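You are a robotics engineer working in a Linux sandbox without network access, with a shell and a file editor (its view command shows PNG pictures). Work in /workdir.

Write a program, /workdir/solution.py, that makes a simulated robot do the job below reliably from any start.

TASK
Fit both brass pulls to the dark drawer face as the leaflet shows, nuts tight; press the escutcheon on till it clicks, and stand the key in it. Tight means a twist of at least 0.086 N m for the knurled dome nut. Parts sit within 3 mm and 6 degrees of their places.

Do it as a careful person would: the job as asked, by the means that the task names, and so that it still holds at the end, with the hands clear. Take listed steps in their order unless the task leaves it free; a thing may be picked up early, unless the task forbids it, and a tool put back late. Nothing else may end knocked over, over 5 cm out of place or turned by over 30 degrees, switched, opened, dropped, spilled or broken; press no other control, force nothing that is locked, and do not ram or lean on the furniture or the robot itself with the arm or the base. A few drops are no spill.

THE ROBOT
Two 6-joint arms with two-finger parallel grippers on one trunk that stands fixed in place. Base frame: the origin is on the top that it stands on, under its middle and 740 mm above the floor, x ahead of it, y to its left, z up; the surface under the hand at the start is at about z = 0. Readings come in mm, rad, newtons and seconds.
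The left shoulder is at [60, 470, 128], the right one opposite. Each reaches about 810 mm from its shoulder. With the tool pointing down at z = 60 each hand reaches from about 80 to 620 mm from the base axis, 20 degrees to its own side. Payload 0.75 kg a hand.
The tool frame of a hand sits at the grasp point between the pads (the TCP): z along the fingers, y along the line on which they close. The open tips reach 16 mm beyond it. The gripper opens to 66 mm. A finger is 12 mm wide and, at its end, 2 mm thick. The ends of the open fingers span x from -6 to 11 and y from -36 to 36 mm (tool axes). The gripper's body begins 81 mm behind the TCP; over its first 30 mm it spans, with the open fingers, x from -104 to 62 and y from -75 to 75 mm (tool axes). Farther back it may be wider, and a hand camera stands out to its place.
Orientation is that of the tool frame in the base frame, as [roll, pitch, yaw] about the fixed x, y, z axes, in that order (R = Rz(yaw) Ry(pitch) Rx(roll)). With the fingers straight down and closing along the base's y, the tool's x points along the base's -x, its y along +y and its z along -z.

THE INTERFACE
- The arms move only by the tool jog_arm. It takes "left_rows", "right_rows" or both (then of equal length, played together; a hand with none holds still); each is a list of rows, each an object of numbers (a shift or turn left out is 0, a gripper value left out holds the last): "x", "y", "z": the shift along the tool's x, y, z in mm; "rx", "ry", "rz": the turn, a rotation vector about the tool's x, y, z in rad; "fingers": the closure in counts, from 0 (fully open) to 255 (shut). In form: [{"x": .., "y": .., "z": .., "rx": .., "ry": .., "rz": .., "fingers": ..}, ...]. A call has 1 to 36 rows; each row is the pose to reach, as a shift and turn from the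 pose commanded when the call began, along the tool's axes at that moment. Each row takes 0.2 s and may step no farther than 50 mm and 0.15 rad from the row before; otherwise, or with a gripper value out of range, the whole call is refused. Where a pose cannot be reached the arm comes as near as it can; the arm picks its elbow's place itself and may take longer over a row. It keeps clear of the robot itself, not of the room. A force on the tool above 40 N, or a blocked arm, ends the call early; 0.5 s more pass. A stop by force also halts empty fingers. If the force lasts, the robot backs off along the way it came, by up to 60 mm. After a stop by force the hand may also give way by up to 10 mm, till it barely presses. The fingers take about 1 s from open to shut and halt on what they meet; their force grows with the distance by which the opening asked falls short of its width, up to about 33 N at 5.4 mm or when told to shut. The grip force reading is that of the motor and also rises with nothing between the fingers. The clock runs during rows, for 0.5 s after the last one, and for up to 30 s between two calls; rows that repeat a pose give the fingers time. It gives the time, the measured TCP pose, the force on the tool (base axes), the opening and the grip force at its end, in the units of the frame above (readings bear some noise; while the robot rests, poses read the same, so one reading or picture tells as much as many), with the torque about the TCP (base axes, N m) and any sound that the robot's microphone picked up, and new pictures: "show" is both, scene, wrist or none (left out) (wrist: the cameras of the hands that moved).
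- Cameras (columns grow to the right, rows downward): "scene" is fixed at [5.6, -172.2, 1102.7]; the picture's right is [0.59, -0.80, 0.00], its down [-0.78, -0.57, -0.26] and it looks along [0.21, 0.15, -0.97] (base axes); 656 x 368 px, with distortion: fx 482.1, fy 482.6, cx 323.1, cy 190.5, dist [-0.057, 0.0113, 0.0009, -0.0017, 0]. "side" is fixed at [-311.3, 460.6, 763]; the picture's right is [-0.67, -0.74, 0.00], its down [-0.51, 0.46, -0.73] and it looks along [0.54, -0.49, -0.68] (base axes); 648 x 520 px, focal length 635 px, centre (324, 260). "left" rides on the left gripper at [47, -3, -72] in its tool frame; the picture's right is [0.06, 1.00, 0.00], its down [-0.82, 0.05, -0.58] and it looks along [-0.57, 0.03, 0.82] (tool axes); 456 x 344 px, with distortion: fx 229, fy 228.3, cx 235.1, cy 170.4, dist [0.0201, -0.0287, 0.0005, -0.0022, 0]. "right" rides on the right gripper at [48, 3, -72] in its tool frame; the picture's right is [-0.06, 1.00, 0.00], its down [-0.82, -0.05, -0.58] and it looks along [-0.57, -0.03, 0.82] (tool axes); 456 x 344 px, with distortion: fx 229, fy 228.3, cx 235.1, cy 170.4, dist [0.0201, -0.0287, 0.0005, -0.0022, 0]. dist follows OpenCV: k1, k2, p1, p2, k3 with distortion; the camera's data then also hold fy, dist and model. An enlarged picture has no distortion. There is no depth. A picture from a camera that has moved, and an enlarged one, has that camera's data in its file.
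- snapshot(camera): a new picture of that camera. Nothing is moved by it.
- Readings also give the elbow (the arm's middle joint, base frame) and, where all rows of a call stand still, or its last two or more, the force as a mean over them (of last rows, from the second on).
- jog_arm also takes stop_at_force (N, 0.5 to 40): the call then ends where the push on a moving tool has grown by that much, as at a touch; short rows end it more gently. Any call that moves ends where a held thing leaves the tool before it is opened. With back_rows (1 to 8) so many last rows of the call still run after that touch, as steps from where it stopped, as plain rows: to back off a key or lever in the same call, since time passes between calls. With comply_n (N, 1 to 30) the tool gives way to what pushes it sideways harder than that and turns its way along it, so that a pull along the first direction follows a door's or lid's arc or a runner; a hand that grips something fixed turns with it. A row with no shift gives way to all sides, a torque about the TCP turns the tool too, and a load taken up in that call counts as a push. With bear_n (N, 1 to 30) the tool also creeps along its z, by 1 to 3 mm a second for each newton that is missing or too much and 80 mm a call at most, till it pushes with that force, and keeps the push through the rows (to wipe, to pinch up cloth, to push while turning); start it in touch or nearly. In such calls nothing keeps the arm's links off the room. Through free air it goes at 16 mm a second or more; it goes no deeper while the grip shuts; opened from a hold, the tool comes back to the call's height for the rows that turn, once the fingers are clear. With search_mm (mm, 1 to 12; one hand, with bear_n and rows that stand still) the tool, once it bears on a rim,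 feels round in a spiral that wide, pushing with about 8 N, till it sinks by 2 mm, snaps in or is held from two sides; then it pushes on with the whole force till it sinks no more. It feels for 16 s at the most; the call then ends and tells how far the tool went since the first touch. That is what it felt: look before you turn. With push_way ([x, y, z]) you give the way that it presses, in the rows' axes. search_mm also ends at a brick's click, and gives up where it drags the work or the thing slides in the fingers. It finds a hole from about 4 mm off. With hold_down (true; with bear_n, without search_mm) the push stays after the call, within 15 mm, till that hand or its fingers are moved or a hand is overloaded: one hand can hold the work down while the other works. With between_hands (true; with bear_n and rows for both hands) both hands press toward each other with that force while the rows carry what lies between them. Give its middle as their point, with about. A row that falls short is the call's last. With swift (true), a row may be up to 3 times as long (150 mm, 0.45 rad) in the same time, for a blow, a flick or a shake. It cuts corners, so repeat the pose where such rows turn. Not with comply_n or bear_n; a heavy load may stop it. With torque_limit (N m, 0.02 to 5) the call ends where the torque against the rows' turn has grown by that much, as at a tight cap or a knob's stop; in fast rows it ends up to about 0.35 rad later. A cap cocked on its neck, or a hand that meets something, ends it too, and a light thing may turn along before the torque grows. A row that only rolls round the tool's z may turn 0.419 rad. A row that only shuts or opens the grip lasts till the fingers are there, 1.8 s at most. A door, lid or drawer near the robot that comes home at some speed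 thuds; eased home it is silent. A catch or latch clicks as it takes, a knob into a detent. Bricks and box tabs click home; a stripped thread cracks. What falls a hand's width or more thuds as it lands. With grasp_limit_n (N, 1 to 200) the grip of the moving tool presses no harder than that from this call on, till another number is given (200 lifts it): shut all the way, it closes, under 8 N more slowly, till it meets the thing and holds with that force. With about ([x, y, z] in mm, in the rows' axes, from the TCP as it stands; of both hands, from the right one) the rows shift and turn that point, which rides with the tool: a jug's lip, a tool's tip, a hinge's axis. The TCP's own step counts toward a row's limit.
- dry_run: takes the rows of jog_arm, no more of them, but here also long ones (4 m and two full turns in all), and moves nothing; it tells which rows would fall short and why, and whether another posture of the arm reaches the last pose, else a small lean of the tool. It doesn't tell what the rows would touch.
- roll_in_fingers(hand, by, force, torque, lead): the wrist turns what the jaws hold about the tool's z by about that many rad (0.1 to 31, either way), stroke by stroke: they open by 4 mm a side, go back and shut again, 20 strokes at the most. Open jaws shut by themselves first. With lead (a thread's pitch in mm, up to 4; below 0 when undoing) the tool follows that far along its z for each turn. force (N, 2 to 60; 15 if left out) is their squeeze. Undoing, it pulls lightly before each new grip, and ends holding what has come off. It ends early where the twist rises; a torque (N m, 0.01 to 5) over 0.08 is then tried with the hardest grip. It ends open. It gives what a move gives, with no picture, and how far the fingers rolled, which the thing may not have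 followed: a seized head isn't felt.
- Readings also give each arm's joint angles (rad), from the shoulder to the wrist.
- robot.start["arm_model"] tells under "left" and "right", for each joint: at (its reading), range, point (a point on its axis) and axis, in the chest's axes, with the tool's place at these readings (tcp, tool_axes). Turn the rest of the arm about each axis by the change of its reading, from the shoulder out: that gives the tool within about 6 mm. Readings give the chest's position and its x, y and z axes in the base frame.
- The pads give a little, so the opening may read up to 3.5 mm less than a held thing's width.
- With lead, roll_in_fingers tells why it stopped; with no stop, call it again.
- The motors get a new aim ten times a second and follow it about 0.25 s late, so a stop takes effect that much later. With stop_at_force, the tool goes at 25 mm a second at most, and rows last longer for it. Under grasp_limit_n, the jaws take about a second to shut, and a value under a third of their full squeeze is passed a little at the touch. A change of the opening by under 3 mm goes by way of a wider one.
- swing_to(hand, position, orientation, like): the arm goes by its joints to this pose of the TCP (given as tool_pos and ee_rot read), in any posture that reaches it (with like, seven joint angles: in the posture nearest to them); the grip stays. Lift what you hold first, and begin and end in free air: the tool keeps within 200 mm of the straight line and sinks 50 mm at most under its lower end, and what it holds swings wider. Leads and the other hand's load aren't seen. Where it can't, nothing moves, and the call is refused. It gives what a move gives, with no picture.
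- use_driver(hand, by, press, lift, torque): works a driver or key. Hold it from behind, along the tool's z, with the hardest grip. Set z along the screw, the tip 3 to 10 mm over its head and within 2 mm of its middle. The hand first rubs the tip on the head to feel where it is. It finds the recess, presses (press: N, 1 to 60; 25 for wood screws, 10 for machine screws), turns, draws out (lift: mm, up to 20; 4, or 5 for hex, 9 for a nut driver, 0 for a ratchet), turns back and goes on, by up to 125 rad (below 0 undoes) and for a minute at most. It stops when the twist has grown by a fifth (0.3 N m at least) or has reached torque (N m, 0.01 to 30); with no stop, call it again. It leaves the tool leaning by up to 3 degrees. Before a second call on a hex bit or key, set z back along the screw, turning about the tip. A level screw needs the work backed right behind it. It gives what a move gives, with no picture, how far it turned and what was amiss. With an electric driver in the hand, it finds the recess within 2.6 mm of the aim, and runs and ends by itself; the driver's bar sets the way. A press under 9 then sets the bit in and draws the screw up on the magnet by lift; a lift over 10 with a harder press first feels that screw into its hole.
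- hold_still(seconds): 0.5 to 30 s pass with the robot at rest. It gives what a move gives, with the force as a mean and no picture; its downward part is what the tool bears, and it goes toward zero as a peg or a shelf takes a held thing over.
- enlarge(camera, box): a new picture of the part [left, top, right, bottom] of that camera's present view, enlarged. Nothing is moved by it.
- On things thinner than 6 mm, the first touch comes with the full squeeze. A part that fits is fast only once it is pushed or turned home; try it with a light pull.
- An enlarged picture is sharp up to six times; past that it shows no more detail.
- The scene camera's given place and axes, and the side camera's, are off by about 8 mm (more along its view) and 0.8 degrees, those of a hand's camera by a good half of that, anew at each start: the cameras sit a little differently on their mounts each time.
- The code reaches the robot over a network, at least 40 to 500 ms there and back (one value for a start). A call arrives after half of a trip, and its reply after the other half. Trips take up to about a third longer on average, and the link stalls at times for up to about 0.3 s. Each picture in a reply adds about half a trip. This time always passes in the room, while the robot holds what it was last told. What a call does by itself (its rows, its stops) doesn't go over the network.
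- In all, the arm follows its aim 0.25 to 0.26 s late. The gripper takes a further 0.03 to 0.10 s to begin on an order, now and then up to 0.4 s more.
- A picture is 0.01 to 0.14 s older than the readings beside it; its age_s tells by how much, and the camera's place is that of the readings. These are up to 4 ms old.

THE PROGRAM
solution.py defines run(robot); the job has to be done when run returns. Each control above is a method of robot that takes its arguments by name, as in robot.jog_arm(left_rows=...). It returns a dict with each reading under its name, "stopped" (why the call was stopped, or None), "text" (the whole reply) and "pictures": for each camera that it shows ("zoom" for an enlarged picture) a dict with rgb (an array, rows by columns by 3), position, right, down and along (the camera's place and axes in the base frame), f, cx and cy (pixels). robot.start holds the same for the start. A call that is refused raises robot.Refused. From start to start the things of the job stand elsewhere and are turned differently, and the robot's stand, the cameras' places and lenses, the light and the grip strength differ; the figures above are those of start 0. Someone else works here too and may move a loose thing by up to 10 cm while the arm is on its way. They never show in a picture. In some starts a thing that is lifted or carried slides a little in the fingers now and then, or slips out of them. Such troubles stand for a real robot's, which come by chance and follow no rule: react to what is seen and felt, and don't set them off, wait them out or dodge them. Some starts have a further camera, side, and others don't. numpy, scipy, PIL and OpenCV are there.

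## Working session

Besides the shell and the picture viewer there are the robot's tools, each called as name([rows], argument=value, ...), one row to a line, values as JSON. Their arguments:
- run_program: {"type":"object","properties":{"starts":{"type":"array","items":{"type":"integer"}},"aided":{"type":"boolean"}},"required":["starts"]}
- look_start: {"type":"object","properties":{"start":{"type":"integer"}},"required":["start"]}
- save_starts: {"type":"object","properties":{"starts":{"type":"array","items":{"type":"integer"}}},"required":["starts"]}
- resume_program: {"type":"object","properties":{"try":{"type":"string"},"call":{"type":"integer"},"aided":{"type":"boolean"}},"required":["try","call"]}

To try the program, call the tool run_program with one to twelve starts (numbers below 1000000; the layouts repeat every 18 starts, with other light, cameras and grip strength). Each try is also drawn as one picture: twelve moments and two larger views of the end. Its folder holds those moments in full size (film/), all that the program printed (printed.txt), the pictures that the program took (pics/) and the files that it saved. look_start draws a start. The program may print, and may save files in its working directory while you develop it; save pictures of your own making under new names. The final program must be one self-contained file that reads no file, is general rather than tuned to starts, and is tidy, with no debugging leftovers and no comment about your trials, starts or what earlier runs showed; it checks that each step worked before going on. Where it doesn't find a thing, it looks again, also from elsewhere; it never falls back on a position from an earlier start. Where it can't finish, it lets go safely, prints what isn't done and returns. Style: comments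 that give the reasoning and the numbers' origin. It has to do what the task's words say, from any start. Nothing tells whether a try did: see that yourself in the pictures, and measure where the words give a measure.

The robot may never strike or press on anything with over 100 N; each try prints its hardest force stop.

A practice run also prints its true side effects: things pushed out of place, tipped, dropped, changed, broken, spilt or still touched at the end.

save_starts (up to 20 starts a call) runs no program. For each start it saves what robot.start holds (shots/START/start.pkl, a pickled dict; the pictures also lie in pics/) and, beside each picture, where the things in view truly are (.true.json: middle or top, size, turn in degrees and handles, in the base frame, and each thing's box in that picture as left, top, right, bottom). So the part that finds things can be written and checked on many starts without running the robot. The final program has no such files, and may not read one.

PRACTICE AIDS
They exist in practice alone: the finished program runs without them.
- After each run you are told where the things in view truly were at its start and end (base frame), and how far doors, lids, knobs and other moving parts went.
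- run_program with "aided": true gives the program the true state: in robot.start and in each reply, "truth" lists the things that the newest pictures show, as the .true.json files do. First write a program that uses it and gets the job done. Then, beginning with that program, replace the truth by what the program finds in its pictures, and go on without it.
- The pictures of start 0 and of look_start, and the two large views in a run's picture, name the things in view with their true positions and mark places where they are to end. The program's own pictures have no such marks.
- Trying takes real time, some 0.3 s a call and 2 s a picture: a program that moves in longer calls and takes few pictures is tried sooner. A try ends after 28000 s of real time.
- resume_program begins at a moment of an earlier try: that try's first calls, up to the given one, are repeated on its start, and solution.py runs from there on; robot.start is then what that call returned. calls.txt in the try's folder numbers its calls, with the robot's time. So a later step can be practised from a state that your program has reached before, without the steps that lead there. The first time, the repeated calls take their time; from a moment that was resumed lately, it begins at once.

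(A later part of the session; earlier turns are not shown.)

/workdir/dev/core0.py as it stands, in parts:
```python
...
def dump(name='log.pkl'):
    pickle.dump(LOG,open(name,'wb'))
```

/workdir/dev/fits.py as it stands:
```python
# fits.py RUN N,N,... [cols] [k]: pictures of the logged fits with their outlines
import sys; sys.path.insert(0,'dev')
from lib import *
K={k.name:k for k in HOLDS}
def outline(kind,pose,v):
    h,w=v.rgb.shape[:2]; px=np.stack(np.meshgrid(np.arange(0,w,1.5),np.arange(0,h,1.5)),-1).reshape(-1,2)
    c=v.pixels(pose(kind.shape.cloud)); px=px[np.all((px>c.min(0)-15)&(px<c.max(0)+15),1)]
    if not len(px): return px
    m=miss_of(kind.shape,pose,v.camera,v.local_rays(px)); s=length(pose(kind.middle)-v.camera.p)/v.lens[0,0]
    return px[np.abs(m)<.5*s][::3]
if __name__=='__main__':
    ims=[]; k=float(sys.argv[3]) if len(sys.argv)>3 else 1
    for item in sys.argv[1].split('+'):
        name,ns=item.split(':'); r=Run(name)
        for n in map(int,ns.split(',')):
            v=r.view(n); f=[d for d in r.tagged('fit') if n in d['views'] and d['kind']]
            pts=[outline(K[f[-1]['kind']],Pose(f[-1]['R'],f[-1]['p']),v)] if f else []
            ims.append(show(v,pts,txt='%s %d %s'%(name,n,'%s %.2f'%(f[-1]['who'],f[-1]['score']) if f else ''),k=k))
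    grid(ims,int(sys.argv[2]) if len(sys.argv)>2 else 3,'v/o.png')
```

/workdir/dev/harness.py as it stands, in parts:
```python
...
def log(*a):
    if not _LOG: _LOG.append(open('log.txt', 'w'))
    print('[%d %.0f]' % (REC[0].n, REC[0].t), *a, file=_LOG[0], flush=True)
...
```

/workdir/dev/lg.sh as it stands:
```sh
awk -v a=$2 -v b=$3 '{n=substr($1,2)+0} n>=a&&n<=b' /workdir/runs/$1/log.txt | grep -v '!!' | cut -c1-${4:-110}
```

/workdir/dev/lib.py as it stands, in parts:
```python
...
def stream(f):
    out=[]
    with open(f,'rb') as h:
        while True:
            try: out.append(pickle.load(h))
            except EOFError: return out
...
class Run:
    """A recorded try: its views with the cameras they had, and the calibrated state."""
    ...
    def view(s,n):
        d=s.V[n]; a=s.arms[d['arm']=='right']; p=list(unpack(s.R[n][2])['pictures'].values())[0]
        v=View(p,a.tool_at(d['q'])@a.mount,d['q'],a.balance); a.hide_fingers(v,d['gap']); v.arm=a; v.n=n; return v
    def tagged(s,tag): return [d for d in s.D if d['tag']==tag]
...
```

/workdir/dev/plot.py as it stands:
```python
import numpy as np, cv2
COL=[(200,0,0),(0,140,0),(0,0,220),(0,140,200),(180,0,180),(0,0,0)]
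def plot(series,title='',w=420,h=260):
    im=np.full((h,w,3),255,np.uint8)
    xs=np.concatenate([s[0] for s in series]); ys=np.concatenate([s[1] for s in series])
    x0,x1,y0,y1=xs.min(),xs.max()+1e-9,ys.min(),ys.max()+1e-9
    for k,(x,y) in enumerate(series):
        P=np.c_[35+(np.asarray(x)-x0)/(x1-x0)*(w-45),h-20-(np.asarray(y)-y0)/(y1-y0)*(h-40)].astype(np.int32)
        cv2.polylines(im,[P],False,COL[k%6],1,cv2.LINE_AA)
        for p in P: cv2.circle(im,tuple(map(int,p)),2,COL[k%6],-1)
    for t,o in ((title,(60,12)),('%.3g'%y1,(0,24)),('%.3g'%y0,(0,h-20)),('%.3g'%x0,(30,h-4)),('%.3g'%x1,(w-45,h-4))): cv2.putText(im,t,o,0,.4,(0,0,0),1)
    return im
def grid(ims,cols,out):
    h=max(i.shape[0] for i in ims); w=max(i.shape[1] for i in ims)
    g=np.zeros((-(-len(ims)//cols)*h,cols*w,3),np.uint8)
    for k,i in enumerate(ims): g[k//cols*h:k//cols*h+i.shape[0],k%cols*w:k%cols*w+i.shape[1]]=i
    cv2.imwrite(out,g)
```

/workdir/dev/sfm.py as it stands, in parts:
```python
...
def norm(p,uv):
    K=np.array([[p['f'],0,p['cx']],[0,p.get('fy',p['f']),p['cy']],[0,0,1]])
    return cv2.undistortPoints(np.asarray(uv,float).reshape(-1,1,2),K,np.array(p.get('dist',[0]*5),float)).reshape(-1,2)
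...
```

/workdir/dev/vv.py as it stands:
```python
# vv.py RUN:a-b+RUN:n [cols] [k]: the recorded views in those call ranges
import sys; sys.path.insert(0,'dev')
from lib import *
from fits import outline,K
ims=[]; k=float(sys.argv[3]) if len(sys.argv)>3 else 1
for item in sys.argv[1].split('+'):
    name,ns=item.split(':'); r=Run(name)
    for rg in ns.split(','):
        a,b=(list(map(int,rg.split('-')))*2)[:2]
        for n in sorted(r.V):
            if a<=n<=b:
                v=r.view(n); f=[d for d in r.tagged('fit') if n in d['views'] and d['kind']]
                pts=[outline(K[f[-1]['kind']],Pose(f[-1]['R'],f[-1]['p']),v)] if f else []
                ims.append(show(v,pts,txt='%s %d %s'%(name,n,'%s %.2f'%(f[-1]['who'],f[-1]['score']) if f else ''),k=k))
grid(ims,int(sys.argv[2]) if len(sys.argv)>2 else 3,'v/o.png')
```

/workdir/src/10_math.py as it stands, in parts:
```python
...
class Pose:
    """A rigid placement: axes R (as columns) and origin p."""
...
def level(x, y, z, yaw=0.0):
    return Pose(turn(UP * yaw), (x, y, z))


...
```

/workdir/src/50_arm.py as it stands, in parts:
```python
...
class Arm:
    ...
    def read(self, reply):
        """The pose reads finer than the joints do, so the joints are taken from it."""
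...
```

View /workdir/v/o.png

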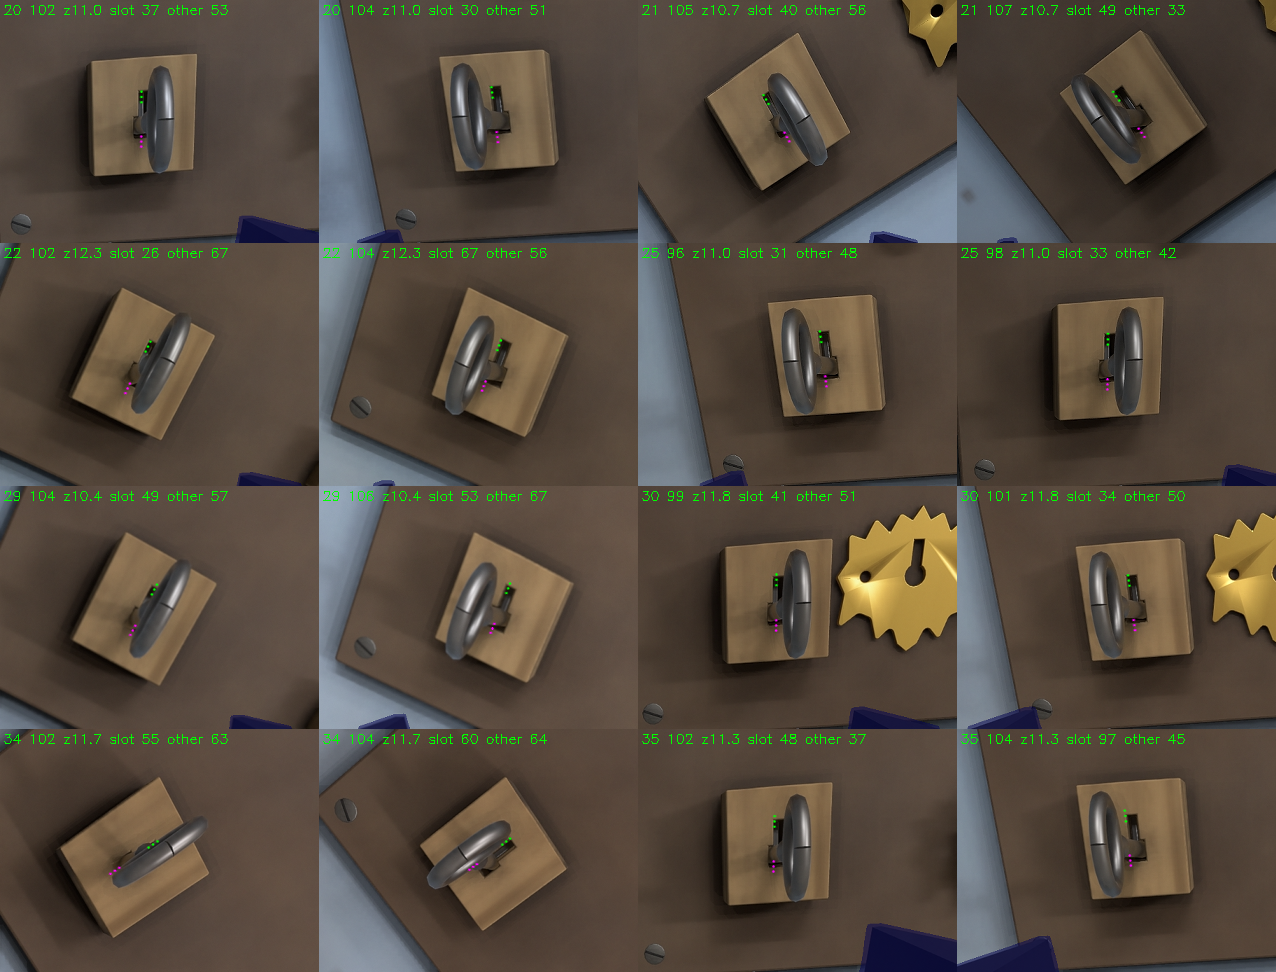

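```bash
cd /workdir && for s in 20 22 30 35; do echo "== $s"; awk '/CHECK key/{f=1} f' runs/024_start$s/log.txt | grep -vE "sink|settle|CHECK" | head -14 | cut -c1-130; done
```

```text
== 20
[1060 2839]  PICK key right [ 317.9 -305.2   11.3] y90 t0 tool t11 q5 2.4
[1064 2847]    fit pick key [ 317.8 -304.9   11.4] y90 t0 0.81
[1069 2861]    lower left 0.1
[1070 2863]    shut 25.2
[1071 2866]   held [12.8  0.  58.2] y-1 t168 gap 25.2 28.7
[1071 2866]  MOUNT key right [278.8  51.9  18. ]
[1074 2876]    fit in_hand key [236.8  32.3  61.8] y-90 t7 0.52
[1074 2876]    fit in_hand key [235.8  25.6  61.5] y-90 t2 0.79
[1074 2876]    fit in_hand key [235.8  25.6  61.4] y-90 t2 0.78
[1074 2876]    fit in_hand key [235.7  25.5  61.1] y-90 t2 0.78
[1074 2876]    fit in_hand key [235.5  22.9  60.5] y-90 t5 0.70
[1074 2876]   in hand moved [ 0.2  1.9 -0.8] [-2.  -0.7 -0.1] gap 25.3
[1086 2905]    fit in_hand key [238.5  26.   62.4] y-90 t1 0.78
[1086 2905]    fit in_hand key [238.5  26.1  62.1] y-90 t1 0.78
== 22
[921 2804]  PICK key right [ 375.1 -343.3   11.3] y91 t0 tool t12 q5 2.2
[926 2818]    fit pick key [ 375.1 -343.4   11.6] y92 t0 0.81
[930 2832]    lower left 1.7
[931 2834]    shut 25.3
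[932 2837]   held [13.6  0.  59.7] y-1 t169 gap 25.0 25.8
[932 2837]  MOUNT key right [328.2  12.6  18. ]
[935 2848]    fit in_hand key [288.1  -5.6  60.7] y-87 t10 0.55
[935 2848]    fit in_hand key [287.6 -15.8  60.3] y-87 t1 0.90
[935 2848]    fit in_hand key [287.6 -15.8  60.3] y-87 t1 0.90
[935 2848]    fit in_hand key [287.6 -15.7  60.2] y-87 t1 0.90
[935 2848]    fit in_hand key [288.5 -33.7  66.7] y-87 t23 0.27
[935 2848]   in hand moved [ 1.1  0.1 -0.2] [-0.5 -0.1 -0.9] gap 25.3
[939 2862]    !! ["right joints allow a turn about the tool's z of: [3.491, -2.443]", 'heard: snap']
[941 2868]    lower left 15.0
== 30
[996 2829]  PICK key right [ 366.9 -248.5   11.2] y91 t1 tool t31 q5 2.4
[1001 2844]    fit pick key [ 366.7 -248.5   11.3] y90 t1 0.64
[1006 2858]    lower left 1.8
[1007 2860]    shut 24.8
[1008 2863]   held [27.7  0.  54.6] y-0 t149 gap 24.7 32.3
[1008 2863]  MOUNT key right [323.9 106.9  18. ]
[1011 2873]    fit in_hand key [284.1  89.3  61.4] y-87 t10 0.49
[1011 2873]    fit in_hand key [283.8  81.9  60.3] y-88 t2 0.60
[1011 2873]    fit in_hand key [283.8  82.   60.2] y-88 t2 0.60
[1011 2873]    fit in_hand key [283.8  79.4  59.6] y-88 t3 0.57
[1011 2873]    fit in_hand key [283.9  75.6  59.7] y-88 t9 0.53
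[1011 2873]   in hand moved [-0.7  0.3 -1.5] [-1.1 -1.6 -0.4] gap 24.7
[1021 2898]    fit in_hand key [284.7  91.5  62. ] y-86 t10 0.51
[1021 2898]    fit in_hand key [284.3  82.7  60.5] y-89 t1 0.59
== 35
[958 2633]  PICK key right [ 318.5 -399.4   10.4] y-89 t2 tool t2 q5 -1.3
[962 2641]    fit pick key [ 318.5 -399.2   10.6] y-88 t2 0.90
[968 2657]    lower left 1.7
[969 2659]    shut 25.4
[970 2662]   held [ 3.3  0.  60.7] y-0 t180 gap 25.2 21.8
[970 2662]  MOUNT key right [277.9 -44.6  18. ]
[972 2668]    fit in_hand key [240.3 -66.4  60.9] y-88 t7 0.64
[972 2668]    fit in_hand key [240.2 -66.5  61.1] y-88 t7 0.65
[972 2668]    fit in_hand key [240.4 -71.2  60.2] y-90 t2 0.92
[972 2668]    fit in_hand key [240.4 -76.4  59.2] y-91 t5 0.62
[972 2668]    fit in_hand key [240.4 -76.4  58.9] y-91 t5 0.63
[972 2668]   in hand moved [-0.9 -1.7 -0.9] [ 2.  -1.   0.4] gap 25.2
[981 2694]    lower left 0.3
[984 2700]    shut 25.2
```

```bash
cd /workdir && sed -n 120,175p src/20_view.py; cat > dev/t37.py <<'E'
from lib import *
ims=[]
names=[os.path.basename(p) for p in sorted(glob.glob('runs/0[12]*_start*')) if os.path.exists(p+'/data.pkl') and int(p[5:8])>=19]
items=[]
for name in names:
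    try: r=Run(name); r.arms
    except Exception as e: continue
    for d in r.tagged('fit'):
        if d['who']=='identify' and d['kind']=='key' and d['score']>.7:
            pose=Pose(d['R'],d['p'])
            if pose.yaw>0: pose=pose@level(0,0,0,np.pi)
            V=[r.view(n) for n in d['views']]
            for v in V: v.arm=None
            items.append((name,d['n'],pose,[dict(v.__dict__) for v in V]))
print(len(items)); pickle.dump([(a,b,(p.R,p.p),[{k:((x.R,x.p) if k=='camera' else x) for k,x in v.items() if k in('camera','lens','dist','size','light','hidden','warm','rgb','zoom')} for v in V]) for a,b,p,V in items],open('v/keys.pkl','wb'))
E
python dev/t37.py; python dev/vv.py 024_start20:1074,1086+024_start22:935+024_start30:1011+024_start35:972+024_start25:900-953 4 .7
```

```text
        """Brass in a wide picture, where a wire is too thin to show its full colour."""
        stands_out = cv2.morphologyEx(self.yellow, cv2.MORPH_TOPHAT, np.ones((11, 11)))
        return self.brass | ((stands_out > 0.2) & (self.yellow > 0.1))

    @cached_property
    def dim(self):
        """Steel, and also where it mirrors the ground: in its hue, but half as bright."""
        ground = cv2.morphologyEx(self.light, cv2.MORPH_CLOSE, np.ones((2 * int(10 * self.zoom) + 1,) * 2))
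        return self.steel | (self.light < 0.78 * ground)

    def mask(self, metal):
        return getattr(self, metal)

    def edges(self, metal):
        if metal not in self.outlines:
            self.outlines[metal] = self.outline(closed(self.mask(metal), 3 if self.zoom < 3 else 5),
                                                2 if self.zoom < 1.5 else 3)
        return self.outlines[metal]


def opened(mask, size):
    return cv2.morphologyEx(mask.astype(np.uint8), cv2.MORPH_OPEN, np.ones((size, size))) > 0


def closed(mask, size):
    return cv2.morphologyEx(mask.astype(np.uint8), cv2.MORPH_CLOSE, np.ones((size, size))) > 0


def grown(mask, pixels):
    disc = cv2.getStructuringElement(cv2.MORPH_ELLIPSE, (2 * int(pixels) + 1,) * 2)
    return cv2.dilate(mask.astype(np.uint8), disc) > 0


def patches(mask, least):
    """The mask's connected patches of at least so many pixels, as (column, row) lists."""
    count, labels, stats, _ = cv2.connectedComponentsWithStats(mask.astype(np.uint8))
    return [np.argwhere(labels == n)[:, ::-1] for n in range(1, count)
            if stats[n, cv2.CC_STAT_AREA] >= least]


def thinned(items, most):
    """At most so many of the items, evenly spread."""
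    return items[np.linspace(0, len(items) - 1, min(most, len(items))).astype(int)]


def line_distance(points, corners):
    """Distance of plane points from a chain of corners; positive on the chain's left."""
    start, along = corners[:-1], np.diff(corners, axis=0)
    offset = points[:, None] - start
    part = np.clip((offset * along).sum(-1) / np.maximum((along ** 2).sum(-1), 1e-12), 0, 1)
    gap = np.linalg.norm(offset - part[..., None] * along, axis=-1)
    side = along[:, 0] * offset[..., 1] - along[:, 1] * offset[..., 0]
    nearest = np.arange(len(points)), gap.argmin(1)
    return gap[nearest] * np.sign(side[nearest])
37
```

View /workdir/v/o.png

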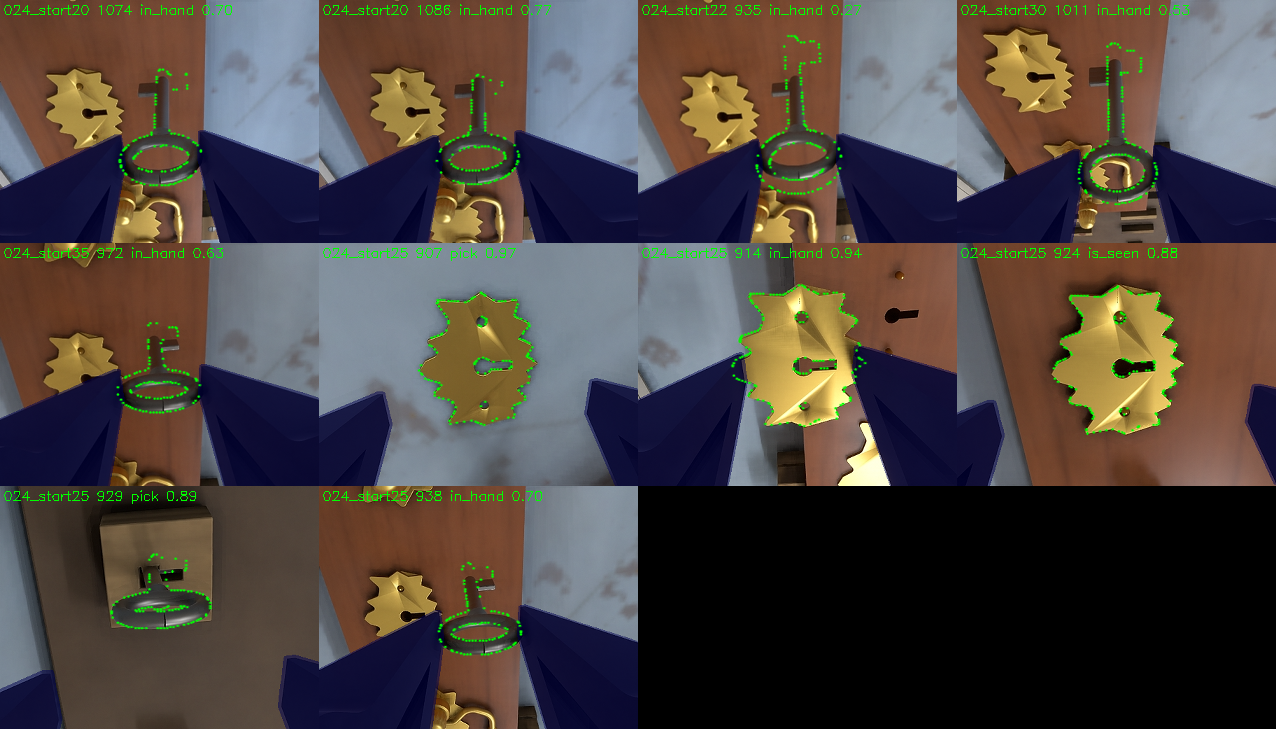

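```bash
cd /workdir && python - <<'E'
import re,glob
for f in sorted(glob.glob('runs/02[14]_start*/log.txt')):
    ctx='';o=[]
    for l in open(f):
        m=re.match(r'\[(\d+) ',l)
        if re.search(r'PICK|MOUNT|PUT|DONE',l): ctx=' '.join(l.split()[2:4])[:14]
        h=re.findall(r"heard: ([^'\"]*)",l)
        if h: o.append('%s %s:%s'%(m.group(1),ctx,h[0][:30]))
    print(f[5:16],'; '.join(o))
E
awk '/MOUNT escutcheon/{f=1} f' runs/024_start22/log.txt | sed -n '1,22p;36,52p' | cut -c1-120
```

```text
021_start0/ 982 MOUNT escutche:snap
021_start5/ 
024_start20 1058 MOUNT escutche:snap
024_start21 
024_start22 914 MOUNT escutche:snap; 915 MOUNT escutche:pop; 939 MOUNT key:snap
024_start25 919 MOUNT escutche:snap; 920 MOUNT escutche:pop; 942 MOUNT key:snap
024_start29 932 MOUNT escutche:snap
024_start30 989 MOUNT escutche:snap
024_start34 1147 MOUNT escutche:snap
024_start35 954 MOUNT escutche:snap
[907 2767]  MOUNT escutcheon right [328.2  12.6  36. ]
[909 2773]    fit in_hand escutcheon [367.   11.   72.4] y-88 t0 0.94
[909 2773]   in hand moved [ 0.2 -0.1 -0.5] [ 0.2 -0.1  0.2] gap 36.4
[913 2785]    settle in 3 [0.7 1.2 6.1]
[914 2788]    !! ["right joints allow a turn about the tool's z of: [3.491, -2.443]", 'heard: snap']
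[914 2788]    sink 13.1 [ 0.3  0.3 -4.7] [-5 -8  2]
[915 2791]    !! ["right joints allow a turn about the tool's z of: [3.491, -2.443]", 'heard: pop']
[915 2791]    sink 6.8 [ 0.5  0.4 -5.2] [-4 -7  4]
[915 2791]    lower left 0.3
[920 2800]    fit is_seen escutcheon [328.2  13.   36. ] y-89 t0 0.93
[921 2804] DONE escutcheon t=2804
[921 2804] CHECK key
[921 2804]  PICK key right [ 375.1 -343.3   11.3] y91 t0 tool t12 q5 2.2
[926 2818]    fit pick key [ 375.1 -343.4   11.6] y92 t0 0.81
[928 2826]    settle in 1 [ 1.8  1.1 14.5]
[929 2829]    sink 8.0 [0.2 0.4 7.8] [-2 -1  1]
[930 2832]    sink 7.8 [-0.9 -0.4  1.7] [-3 -2  1]
[930 2832]    lower left 1.7
[931 2834]    shut 25.3
[932 2837]   held [13.6  0.  59.7] y-1 t169 gap 25.0 25.8
[932 2837] CHECK mount
[932 2837]  MOUNT key right [328.2  12.6  18. ]
[944 2875] CHECK key
[944 2875] CHECK mount
[944 2875]  MOUNT key right [328.2  12.6  18. ]
[946 2878]    fit in_hand key [289.1  -3.7  61.3] y-89 t8 0.24
[946 2878]    fit in_hand key [288.2 -20.6  62.5] y-91 t9 0.79
[946 2878]    fit in_hand key [288.2 -20.7  62.3] y-91 t9 0.79
[946 2878]    fit in_hand key [288.2 -20.7  62.3] y-91 t9 0.78
[946 2878]    fit in_hand key [288.2 -20.7  62.1] y-91 t9 0.79
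[946 2878]   in hand moved [ 7.6 -0.7 -3.3] [1.2 9.1 1.6] gap 24.9
[954 2901]    settle in 7 [0.7 0.1 5.1]
[955 2904]    sink 12.1 [-0.5  0.5 -2.5] [-4 -4  2]
[956 2907]    sink -8.0 [-0.2  0.9  6.5] [ 5  7 -1]
[958 2910]    fit in_hand key [286.3 -11.   60.8] y-89 t1 0.73
[958 2910]    fit in_hand key [286.2 -10.9  60.5] y-89 t1 0.73
[958 2910]    fit in_hand key [286.2 -10.9  60.5] y-89 t1 0.73
[958 2910]    fit in_hand key [286.2 -11.   60.2] y-89 t1 0.74
[958 2910]    fit in_hand key [286.4 -14.9  60.3] y-89 t5 0.62
```

```bash
cd /workdir; bash dev/lg.sh 024_start35 575 602 125 | grep -vE "settle|sink|lower"; echo; bash dev/lg.sh 024_start25 488 515 125 | grep -vE "settle|sink|lower"
```

```text
[575 1553]    roll -5.40 q5 -2.69 T -0.16 [ 272.9 -186.5   57.6] gap 24.4 
[578 1559]    shut 13.6
[579 1567]    roll 5.34 q5 2.70 T 0.05 [ 272.1 -186.7   54.2] gap 13.2 
[583 1578]    roll -5.40 q5 -2.69 T -0.11 [ 272.6 -186.3   59.6] gap 23.9 
[585 1582]    shut 13.1
[586 1587] TROUBLE the right arm stopped: stopped in row 9 (right hand): the held thing left the tool; the commanded pose is 
[586 1587] CHECK free_hands
[589 1593] CHECK nut
[597 1615]    roll -0.06 q5 -2.70 T -0.06 [ 274.  -187.    58.8] gap 24.0 
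[601 1624]    shut 13.7
[602 1629]    roll 0.60 q5 -2.15 T -0.14 [ 272.7 -187.5   54.5] gap 12.9 stopped in row 11 (right hand): the torque grew by t

[488 1466]    roll 5.41 q5 -2.20 T -0.22 [ 323.4 -241.7   54.1] gap 12.4 stopped in row 3 (right hand): the torque grew by th
[492 1475]    roll -0.48 q5 -2.70 T -0.09 [ 324.1 -239.4   56.9] gap 24.6 
[495 1483]    shut 13.4
[496 1488]    roll 0.60 q5 -2.14 T 0.24 [ 324.  -241.9   54.7] gap 12.7 
[497 1494] TROUBLE the right arm stopped: stopped in row 13 (right hand): the held thing left the tool; the commanded pose is
[497 1494] CHECK free_hands
[500 1501] CHECK nut
[508 1522]    roll 0.02 q5 -2.70 T 0.07 [ 323.8 -241.8   54.4] gap 24.0 
[510 1527]    shut 13.3
[511 1529]    roll 0.60 q5 -2.69 T -0.17 [ 323.4 -241.3   54.6] gap 13.4 stopped in row 3 (right hand): the torque grew by th
[512 1532]    roll 0.20 q5 -2.52 T 0.23 [ 323.5 -241.3   54.6] gap 13.8 
[512 1532]   tightens True
[515 1539] DONE nut t=1539
[515 1539] CHECK nut
[515 1539]  PICK nut right [ 545.8 -404.5   -0.6] y0 t0 tool t-0 q5 0.1
```

```bash
cd /workdir && cat > dev/u8.py <<'E'
# u8.py RUN..: the closing strokes of each nut: commanded roll, q5 before>after, twist, gap, how it stopped
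import sys,re; sys.path.insert(0,'dev')
from lib import stream,np
for name in sys.argv[1:]:
    R=stream('runs/%s/rec.pkl'%name); L=open('runs/%s/log.txt'%name).read()
    ends=[int(x) for x in re.findall(r'\[(\d+) \d+\] DONE nut',L)]; starts=[int(x) for x in re.findall(r'\[(\d+) \d+\]  MOUNT nut',L)]
    for e in ends:
        s=max(x for x in starts if x<e); o=[]; prev={}
        for n in range(s,e):
            _,kw,rep=R[n]; h='left' if 'left_rows' in kw else 'right'
            if h+'_tool_pos' not in rep: continue
            rows=kw.get(h+'_rows',[{}]); q=rep[h+'_joint angles'][-1]; p=np.array(rep[h+'_tool_pos'])
            if set(rows[-1])=={'rz'} and rows[-1]['rz']>0 and prev.get('gap',99)<16:
                st=rep['stopped'] or ''; st='L' if 'left the' in st else 'T' if 'torque' in st else st[:30]
                o.append('%s%.1f:%.2f T%.2f g%.1f d%.1f%s'%('' ,rows[-1]['rz'],q-prev['q'],rep[h+'_torque'][2],rep[h+'_finger_gap'],np.linalg.norm(p-prev['p']),' '+st if st else '')); F=prev['F']
            prev=dict(q=q,p=p,gap=rep[h+'_finger_gap'],F=rep[h+'_gripper_force'])
        k=next(i for i,x in enumerate(o) if x[-1] in 'TL')
        print(name[-2:],'F%.0f'%F,k,'|',' | '.join(o[k:]))
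E
python dev/u8.py 024_start{20,22,25,29,30,34,35}; python - <<'E'
import sys; sys.path.insert(0,'/workdir/dev')
from lib import stream
R=stream('/workdir/runs/024_start35/rec.pkl'); print(R[602][2]['text'][:900]); print(R[586][2]['text'][:900])
E
```

```text
20 F29 6 | 5.4:-4.96 T-0.18 g13.1 d1.4 T | 0.6:-0.28 T-0.11 g12.7 d0.6 T | 0.2:-0.18 T0.23 g12.8 d0.4
20 F29 7 | 5.4:0.51 T-0.31 g12.9 d0.6 T | 0.6:0.59 T0.19 g13.1 d1.2 | 0.6:0.61 T0.13 g13.1 d2.9 | 0.6:0.23 T-0.18 g13.0 d1.1 T | 0.2:0.17 T0.28 g13.4 d0.8
20 F29 7 | 5.4:3.09 T-0.38 g10.8 d6.0 T | 0.6:0.03 T-0.17 g13.4 d0.1 T | 0.2:0.19 T0.22 g13.7 d0.2
20 F29 6 | 5.4:-5.12 T-0.14 g12.9 d1.8 T | 0.6:-0.43 T-0.15 g12.8 d0.9 T | 0.2:-0.19 T0.18 g13.0 d1.4
22 F26 7 | 5.3:0.89 T-0.19 g12.6 d0.8 T | 0.6:0.60 T0.09 g13.6 d2.4 | 0.6:0.47 T-0.24 g11.8 d3.7 T | 0.2:0.18 T0.09 g10.3 d1.6
22 F26 7 | 5.3:1.89 T-0.22 g5.8 d9.4 T | 0.6:0.58 T0.17 g12.8 d2.3
22 F26 7 | 5.4:-0.46 T-0.17 g12.5 d2.4 T | 0.6:-0.41 T-0.14 g12.9 d0.9 T | 0.2:-0.18 T0.32 g12.9 d1.1
22 F26 7 | 5.4:-0.45 T-0.14 g13.0 d1.6 T | 0.6:-0.59 T0.16 g12.9 d1.3 | 0.6:-0.41 T-0.05 g0.0 d9.0 L | 0.6:-0.52 T-0.19 g12.8 d0.6 T | 0.2:-0.18 T0.23 g13.2 d0.9
25 F33 7 | 5.4:0.51 T-0.22 g12.4 d0.6 T | 0.6:0.59 T0.24 g12.7 d0.7 | 0.6:0.61 T-0.05 g0.0 d9.5 L | 0.6:0.03 T-0.17 g13.4 d0.3 T | 0.2:0.17 T0.23 g13.8 d0.1
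25 F33 6 | 5.4:5.39 T-0.01 g13.0 d0.6 T | 0.6:0.04 T-0.08 g13.2 d0.1 T | 0.2:0.18 T0.24 g13.6 d0.3
25 F33 7 | 5.4:0.11 T-0.17 g13.0 d0.5 T | 0.6:0.13 T-0.17 g12.8 d0.1 T | 0.2:0.18 T0.32 g12.9 d0.5
25 F34 7 | 5.4:-2.69 T-0.18 g12.9 d1.1 T | 0.6:-0.32 T-0.22 g12.7 d0.5 T | 0.2:-0.18 T0.32 g12.7 d0.5
29 F21 7 | 5.3:3.13 T-0.19 g12.5 d4.0 T | 0.6:0.56 T-0.09 g13.1 d2.1 T | 0.2:0.18 T0.19 g13.8 d0.2
29 F21 7 | 5.3:2.31 T-0.10 g0.1 d10.4 L | 0.6:0.60 T0.20 g13.8 d1.9 | 0.6:0.60 T0.21 g3.5 d8.5
29 F21 7 | 5.4:-1.08 T-0.14 g3.9 d10.0 T | 0.6:-0.52 T-0.06 g12.9 d0.6 T | 0.2:-0.18 T0.25 g13.8 d1.3
29 F21 6 | 5.4:-5.19 T-0.10 g13.3 d2.3 T | 0.6:-0.60 T0.21 g13.9 d1.7 | 0.6:-0.60 T0.02 g10.5 d5.5 | 0.6:-0.03 T-0.06 g0.0 d4.1 L | 0.6:-0.38 T-0.03 g13.2 d0.5 T | 0.2:-0.19 T0.18 g13.8 d0.2
30 F32 6 | 5.4:5.05 T-0.20 g12.6 d0.7 T | 0.6:0.59 T0.03 g0.1 d8.8 L | 0.6:0.39 T-0.15 g12.7 d0.1 T | 0.2:0.18 T0.33 g13.0 d0.4
30 F32 6 | 5.5:-5.18 T-0.17 g12.7 d0.6 T | 0.6:-0.58 T0.18 g12.7 d3.3
30 F33 6 | 5.5:-5.13 T-0.19 g12.8 d0.9 T | 0.6:-0.58 T0.16 g12.6 d1.8 | 0.6:-0.29 T-0.13 g0.0 d8.3 L | 0.6:-0.54 T-0.14 g12.6 d0.2 T | 0.2:-0.18 T0.25 g13.0 d0.9
30 F32 6 | 5.5:-4.98 T-0.27 g12.6 d0.5 T | 0.6:-0.33 T-0.12 g12.9 d1.8 T | 0.2:-0.19 T0.23 g12.9 d0.5
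34 F33 6 | 5.4:5.11 T-0.17 g12.7 d0.6 T | 0.6:0.46 T-0.05 g12.5 d0.4 T | 0.2:0.17 T0.32 g12.6 d0.8
34 F33 6 | 5.5:-4.89 T-0.24 g12.8 d1.4 T | 0.6:-0.28 T-0.10 g12.9 d0.7 T | 0.2:-0.18 T0.25 g13.0 d0.5
34 F33 6 | 5.5:-5.45 T0.00 g12.5 d0.3 T | 0.6:-0.09 T-0.05 g12.7 d0.2 T | 0.2:-0.19 T0.23 g13.4 d0.5
34 F33 6 | 5.4:-5.10 T-0.27 g12.6 d0.7 T | 0.6:-0.47 T-0.14 g12.6 d0.8 T | 0.2:-0.19 T0.17 g13.1 d0.6
35 F23 7 | 5.3:2.43 T-0.14 g0.0 d10.8 L | 0.6:0.49 T-0.14 g12.9 d0.6 T | 0.2:0.18 T0.22 g13.4 d0.9
35 F22 7 | 5.3:0.89 T-0.12 g0.0 d10.0 L | 0.6:0.59 T0.21 g13.7 d1.8 | 0.6:0.60 T-0.08 g0.3 d8.7 L | 0.6:0.41 T-0.07 g13.0 d0.7 T | 0.2:0.19 T0.26 g13.5 d1.1
35 F22 7 | 5.3:1.66 T-0.13 g0.2 d11.5 L | 0.6:0.60 T0.20 g13.3 d2.6
35 F22 7 | 5.3:-0.80 T-0.13 g0.0 d10.1 L | 0.6:-0.59 T0.06 g0.1 d10.2 L | 0.6:-0.59 T0.23 g13.4 d1.8 | 0.6:-0.57 T-0.10 g0.0 d9.8 L | 0.6:-0.50 T-0.13 g13.4 d1.3 T | 0.2:-0.18 T0.17 g13.8 d0.5
time_s: 1628.8
left_tool_pos: [364.3, 436.1, 244.0]
left_ee_rot: [-3.112, -0.164, 3.007]
left_contact_force: [-0.4, 0.8, 0.3]
left_torque: [-0.03, 0.02, -0.01]
left_finger_gap: 28.0
left_gripper_force: 0.1
left_joint angles: [0.096, -0.066, 0.0, 1.606, 0.024, 1.77, -0.033]
left_elbow: [97.8, 463.2, 430.4]
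right_tool_pos: [269.7, -188.8, 70.9]
right_ee_rot: [3.129, -0.037, -0.016]
right_contact_force: [0.5, 0.3, -0.1]
right_torque: [0.01, 0.04, -0.14]
right_finger_gap: 12.9
right_gripper_force: 22.6
right_joint angles: [0.951, 0.099, 0.0, 1.997, -0.044, 1.037, -2.152]
right_elbow: [110.7, -398.8, 420.5]
right joints allow a turn about the tool's z of: [5.236, -0.873]
chest position: [0.1, 0.1, 127.9]
chest axes: [[1.0, 0.0, 0.0], [0.0, 1.0, 0.0], [0.0, 0.0, 1.0]]
stopped in row 11 (right hand): the torque grew by the amount asked; the commanded pose is now the measured one
time_s: 1586.9
left_tool_pos: [364.8, 437.3, 248.1]
left_ee_rot: [-3.108, -0.157, 3.015]
left_contact_force: [0.7, 0.2, 0.2]
left_torque: [0.0, -0.02, -0.01]
left_finger_gap: 28.0
left_gripper_force: 0.1
left_joint angles: [0.089, -0.072, 0.0, 1.595, 0.028, 1.775, -0.033]
left_elbow: [97.1, 466.2, 429.3]
right_tool_pos: [265.8, -199.1, 70.3]
right_ee_rot: [-3.107, -0.04, -1.962]
right_contact_force: [0.1, 0.6, 2.2]
right_torque: [0.03, 0.07, -0.14]
right_finger_gap: 0.0
right_gripper_force: 16.5
right_joint angles: [0.946, 0.094, 0.0, 2.005, -0.051, 1.075, -0.209]
right_elbow: [110.9, -400.3, 420.5]
right joints allow a turn about the tool's z of: [3.142, -2.793]
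chest position: [0.1, 0.1, 127.9]
chest axes: [[1.0, 0.0, 0.0], [0.0, 1.0, 0.0], [0.0, 0.0, 1.0]]
stopped in row 9 (right hand): the held thing left the tool; the commanded pose is now the measured one
```

```bash
cd /workdir && ls runs | tr '\n' ' '; ls runs/012* runs/013* | head -30; python - <<'E'
import json
d=json.load(open('/workdir/shots/0/pics/'+[f for f in __import__('os').listdir('/workdir/shots/0/pics') if 'scene' in f and 'true' in f][0]))
t=d if isinstance(d,list) else d.get('things',d)
print([x for x in t if 'nut' in x.get('name','')][0])
E
grep -h -iE "roll|T " runs/012_start0/log.txt | tail -45 | cut -c1-150
```

```text
002_start0 003_start0 004_start0 004_start10 004_start4 005_start0 006_start0 007_start0 008_start0 008_start10 008_start16 008_start7 009_start0 009_start10 009_start7 010_start0 011_start0 012_start0 014_start16 015_start12 015_start13 015_start15 015_start2 015_start3 015_start4 015_start9 016_start4 017_start0 017_start12 017_start4 018_start12 019_start0 019_start1 019_start10 019_start2 019_start5 019_start8 020_start5 021_start0 021_start5 022_start13 022_start16 023_start13 024_start20 024_start21 024_start22 024_start23 024_start25 024_start27 024_start29 024_start30 024_start31 024_start33 024_start34 024_start35 runs/012_start0:
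calls.txt
data.pkl
film
film.png
log.txt
pics
printed.txt
rec.pkl
solution.py
{'name': 'knurled dome nut', 'centre': [379.0, -87.0, 7.0], 'size': [15.0, 15.0, 14.0], 'yaw': -153.0, 'tilt': 0, 'foot_top_z': [0.0, 14.0]}
[4 347] roll [ 0.42 -0.22 -5.11] q5 0.612 T 0.15 gap 12.5 [[319.0, -33.0, 58.0], -178.0, 0] sum 217 
[5 348] roll [ 0.4  -0.22 -5.1 ] q5 0.759 T 0.1 gap 12.5 [[319.0, -33.0, 58.0], 173.0, 0] sum 216 
[6 350] roll [ 0.41 -0.22 -5.11] q5 0.913 T 0.15 gap 12.5 [[319.0, -33.0, 58.0], 164.0, 0] sum 216 
[7 350] roll [ 0.44 -0.23 -5.12] q5 1.065 T 0.15 gap 12.5 [[319.0, -33.0, 58.0], 155.0, 0] sum 216 
[8 352] roll [ 0.44 -0.24 -5.22] q5 1.218 T 0.08 gap 12.5 [[319.0, -33.0, 58.0], 147.0, 0] sum 217 
[9 352] roll [ 0.31 -0.24 -5.21] q5 1.365 T 0.12 gap 12.5 [[319.0, -33.0, 58.0], 138.0, 0] sum 216 
[10 354] roll [ 0.35 -0.24 -5.22] q5 1.514 T 0.13 gap 12.5 [[319.0, -33.0, 58.0], 130.0, 0] sum 217 
[11 355] roll [ 0.34 -0.25 -5.22] q5 1.663 T 0.13 gap 12.5 [[319.0, -33.0, 58.0], 121.0, 0] sum 216 
[12 356] roll [ 0.33 -0.22 -5.22] q5 1.812 T 0.17 gap 12.5 [[319.0, -33.0, 58.0], 113.0, 0] sum 217 
[13 357] roll [ 0.31 -0.13 -5.21] q5 1.966 T 0.1 gap 12.5 [[319.0, -33.0, 58.0], 104.0, 0] sum 217 
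[14 358] roll [ 0.33 -0.14 -5.22] q5 2.112 T 0.17 gap 12.5 [[319.0, -33.0, 58.0], 96.0, 0] sum 217 
[15 359] roll [ 0.33 -0.14 -5.22] q5 2.262 T 0.21 gap 12.5 [[319.0, -33.0, 58.0], 87.0, 0] sum 217 
[16 360] roll [ 0.31 -0.14 -5.21] q5 2.407 T 0.22 gap 12.5 [[319.0, -33.0, 58.0], 80.0, 0] sum 218 
[17 361] roll [ 0.34  0.05 -5.22] q5 2.559 T 0.25 gap 12.6 [[319.0, -33.0, 58.0], 73.0, 0] sum 220 
[18 362] roll [ 0.46  0.16 -5.12] q5 2.705 T 0.33 gap 12.6 [[319.0, -33.0, 58.0], 66.0, 0] sum 221 
[19 363] open [-0.56 -0.25 -4.99] q5 2.716 T 0.1 gap 24.6 [[319.0, -33.0, 58.0], 66.0, 0] sum 222 
[20 365] wound [-0.99 -1.26 -4.69] q5 -0.275 T -0.11 gap 24.6 [[319.0, -33.0, 58.0], 66.0, 0] sum 50 
[21 380] rif [-9.06 -2.95 -9.13] q5 0.751 T -0.08 gap 22.7 [[319.0, -33.0, 58.0], 64.0, 0] sum 107 fingers rolled: 0.576 | strokes: 2 | stopped: the t
[22 419] rif [-13.54  -0.18  -8.87] q5 1.004 T 0.02 gap 65.7 [[319.0, -33.0, 58.0], 60.0, 0] sum 118 fingers rolled: 0.227 | strokes: 2 | stopped: it ls: cannot access 'runs/013*': No such file or directory
```

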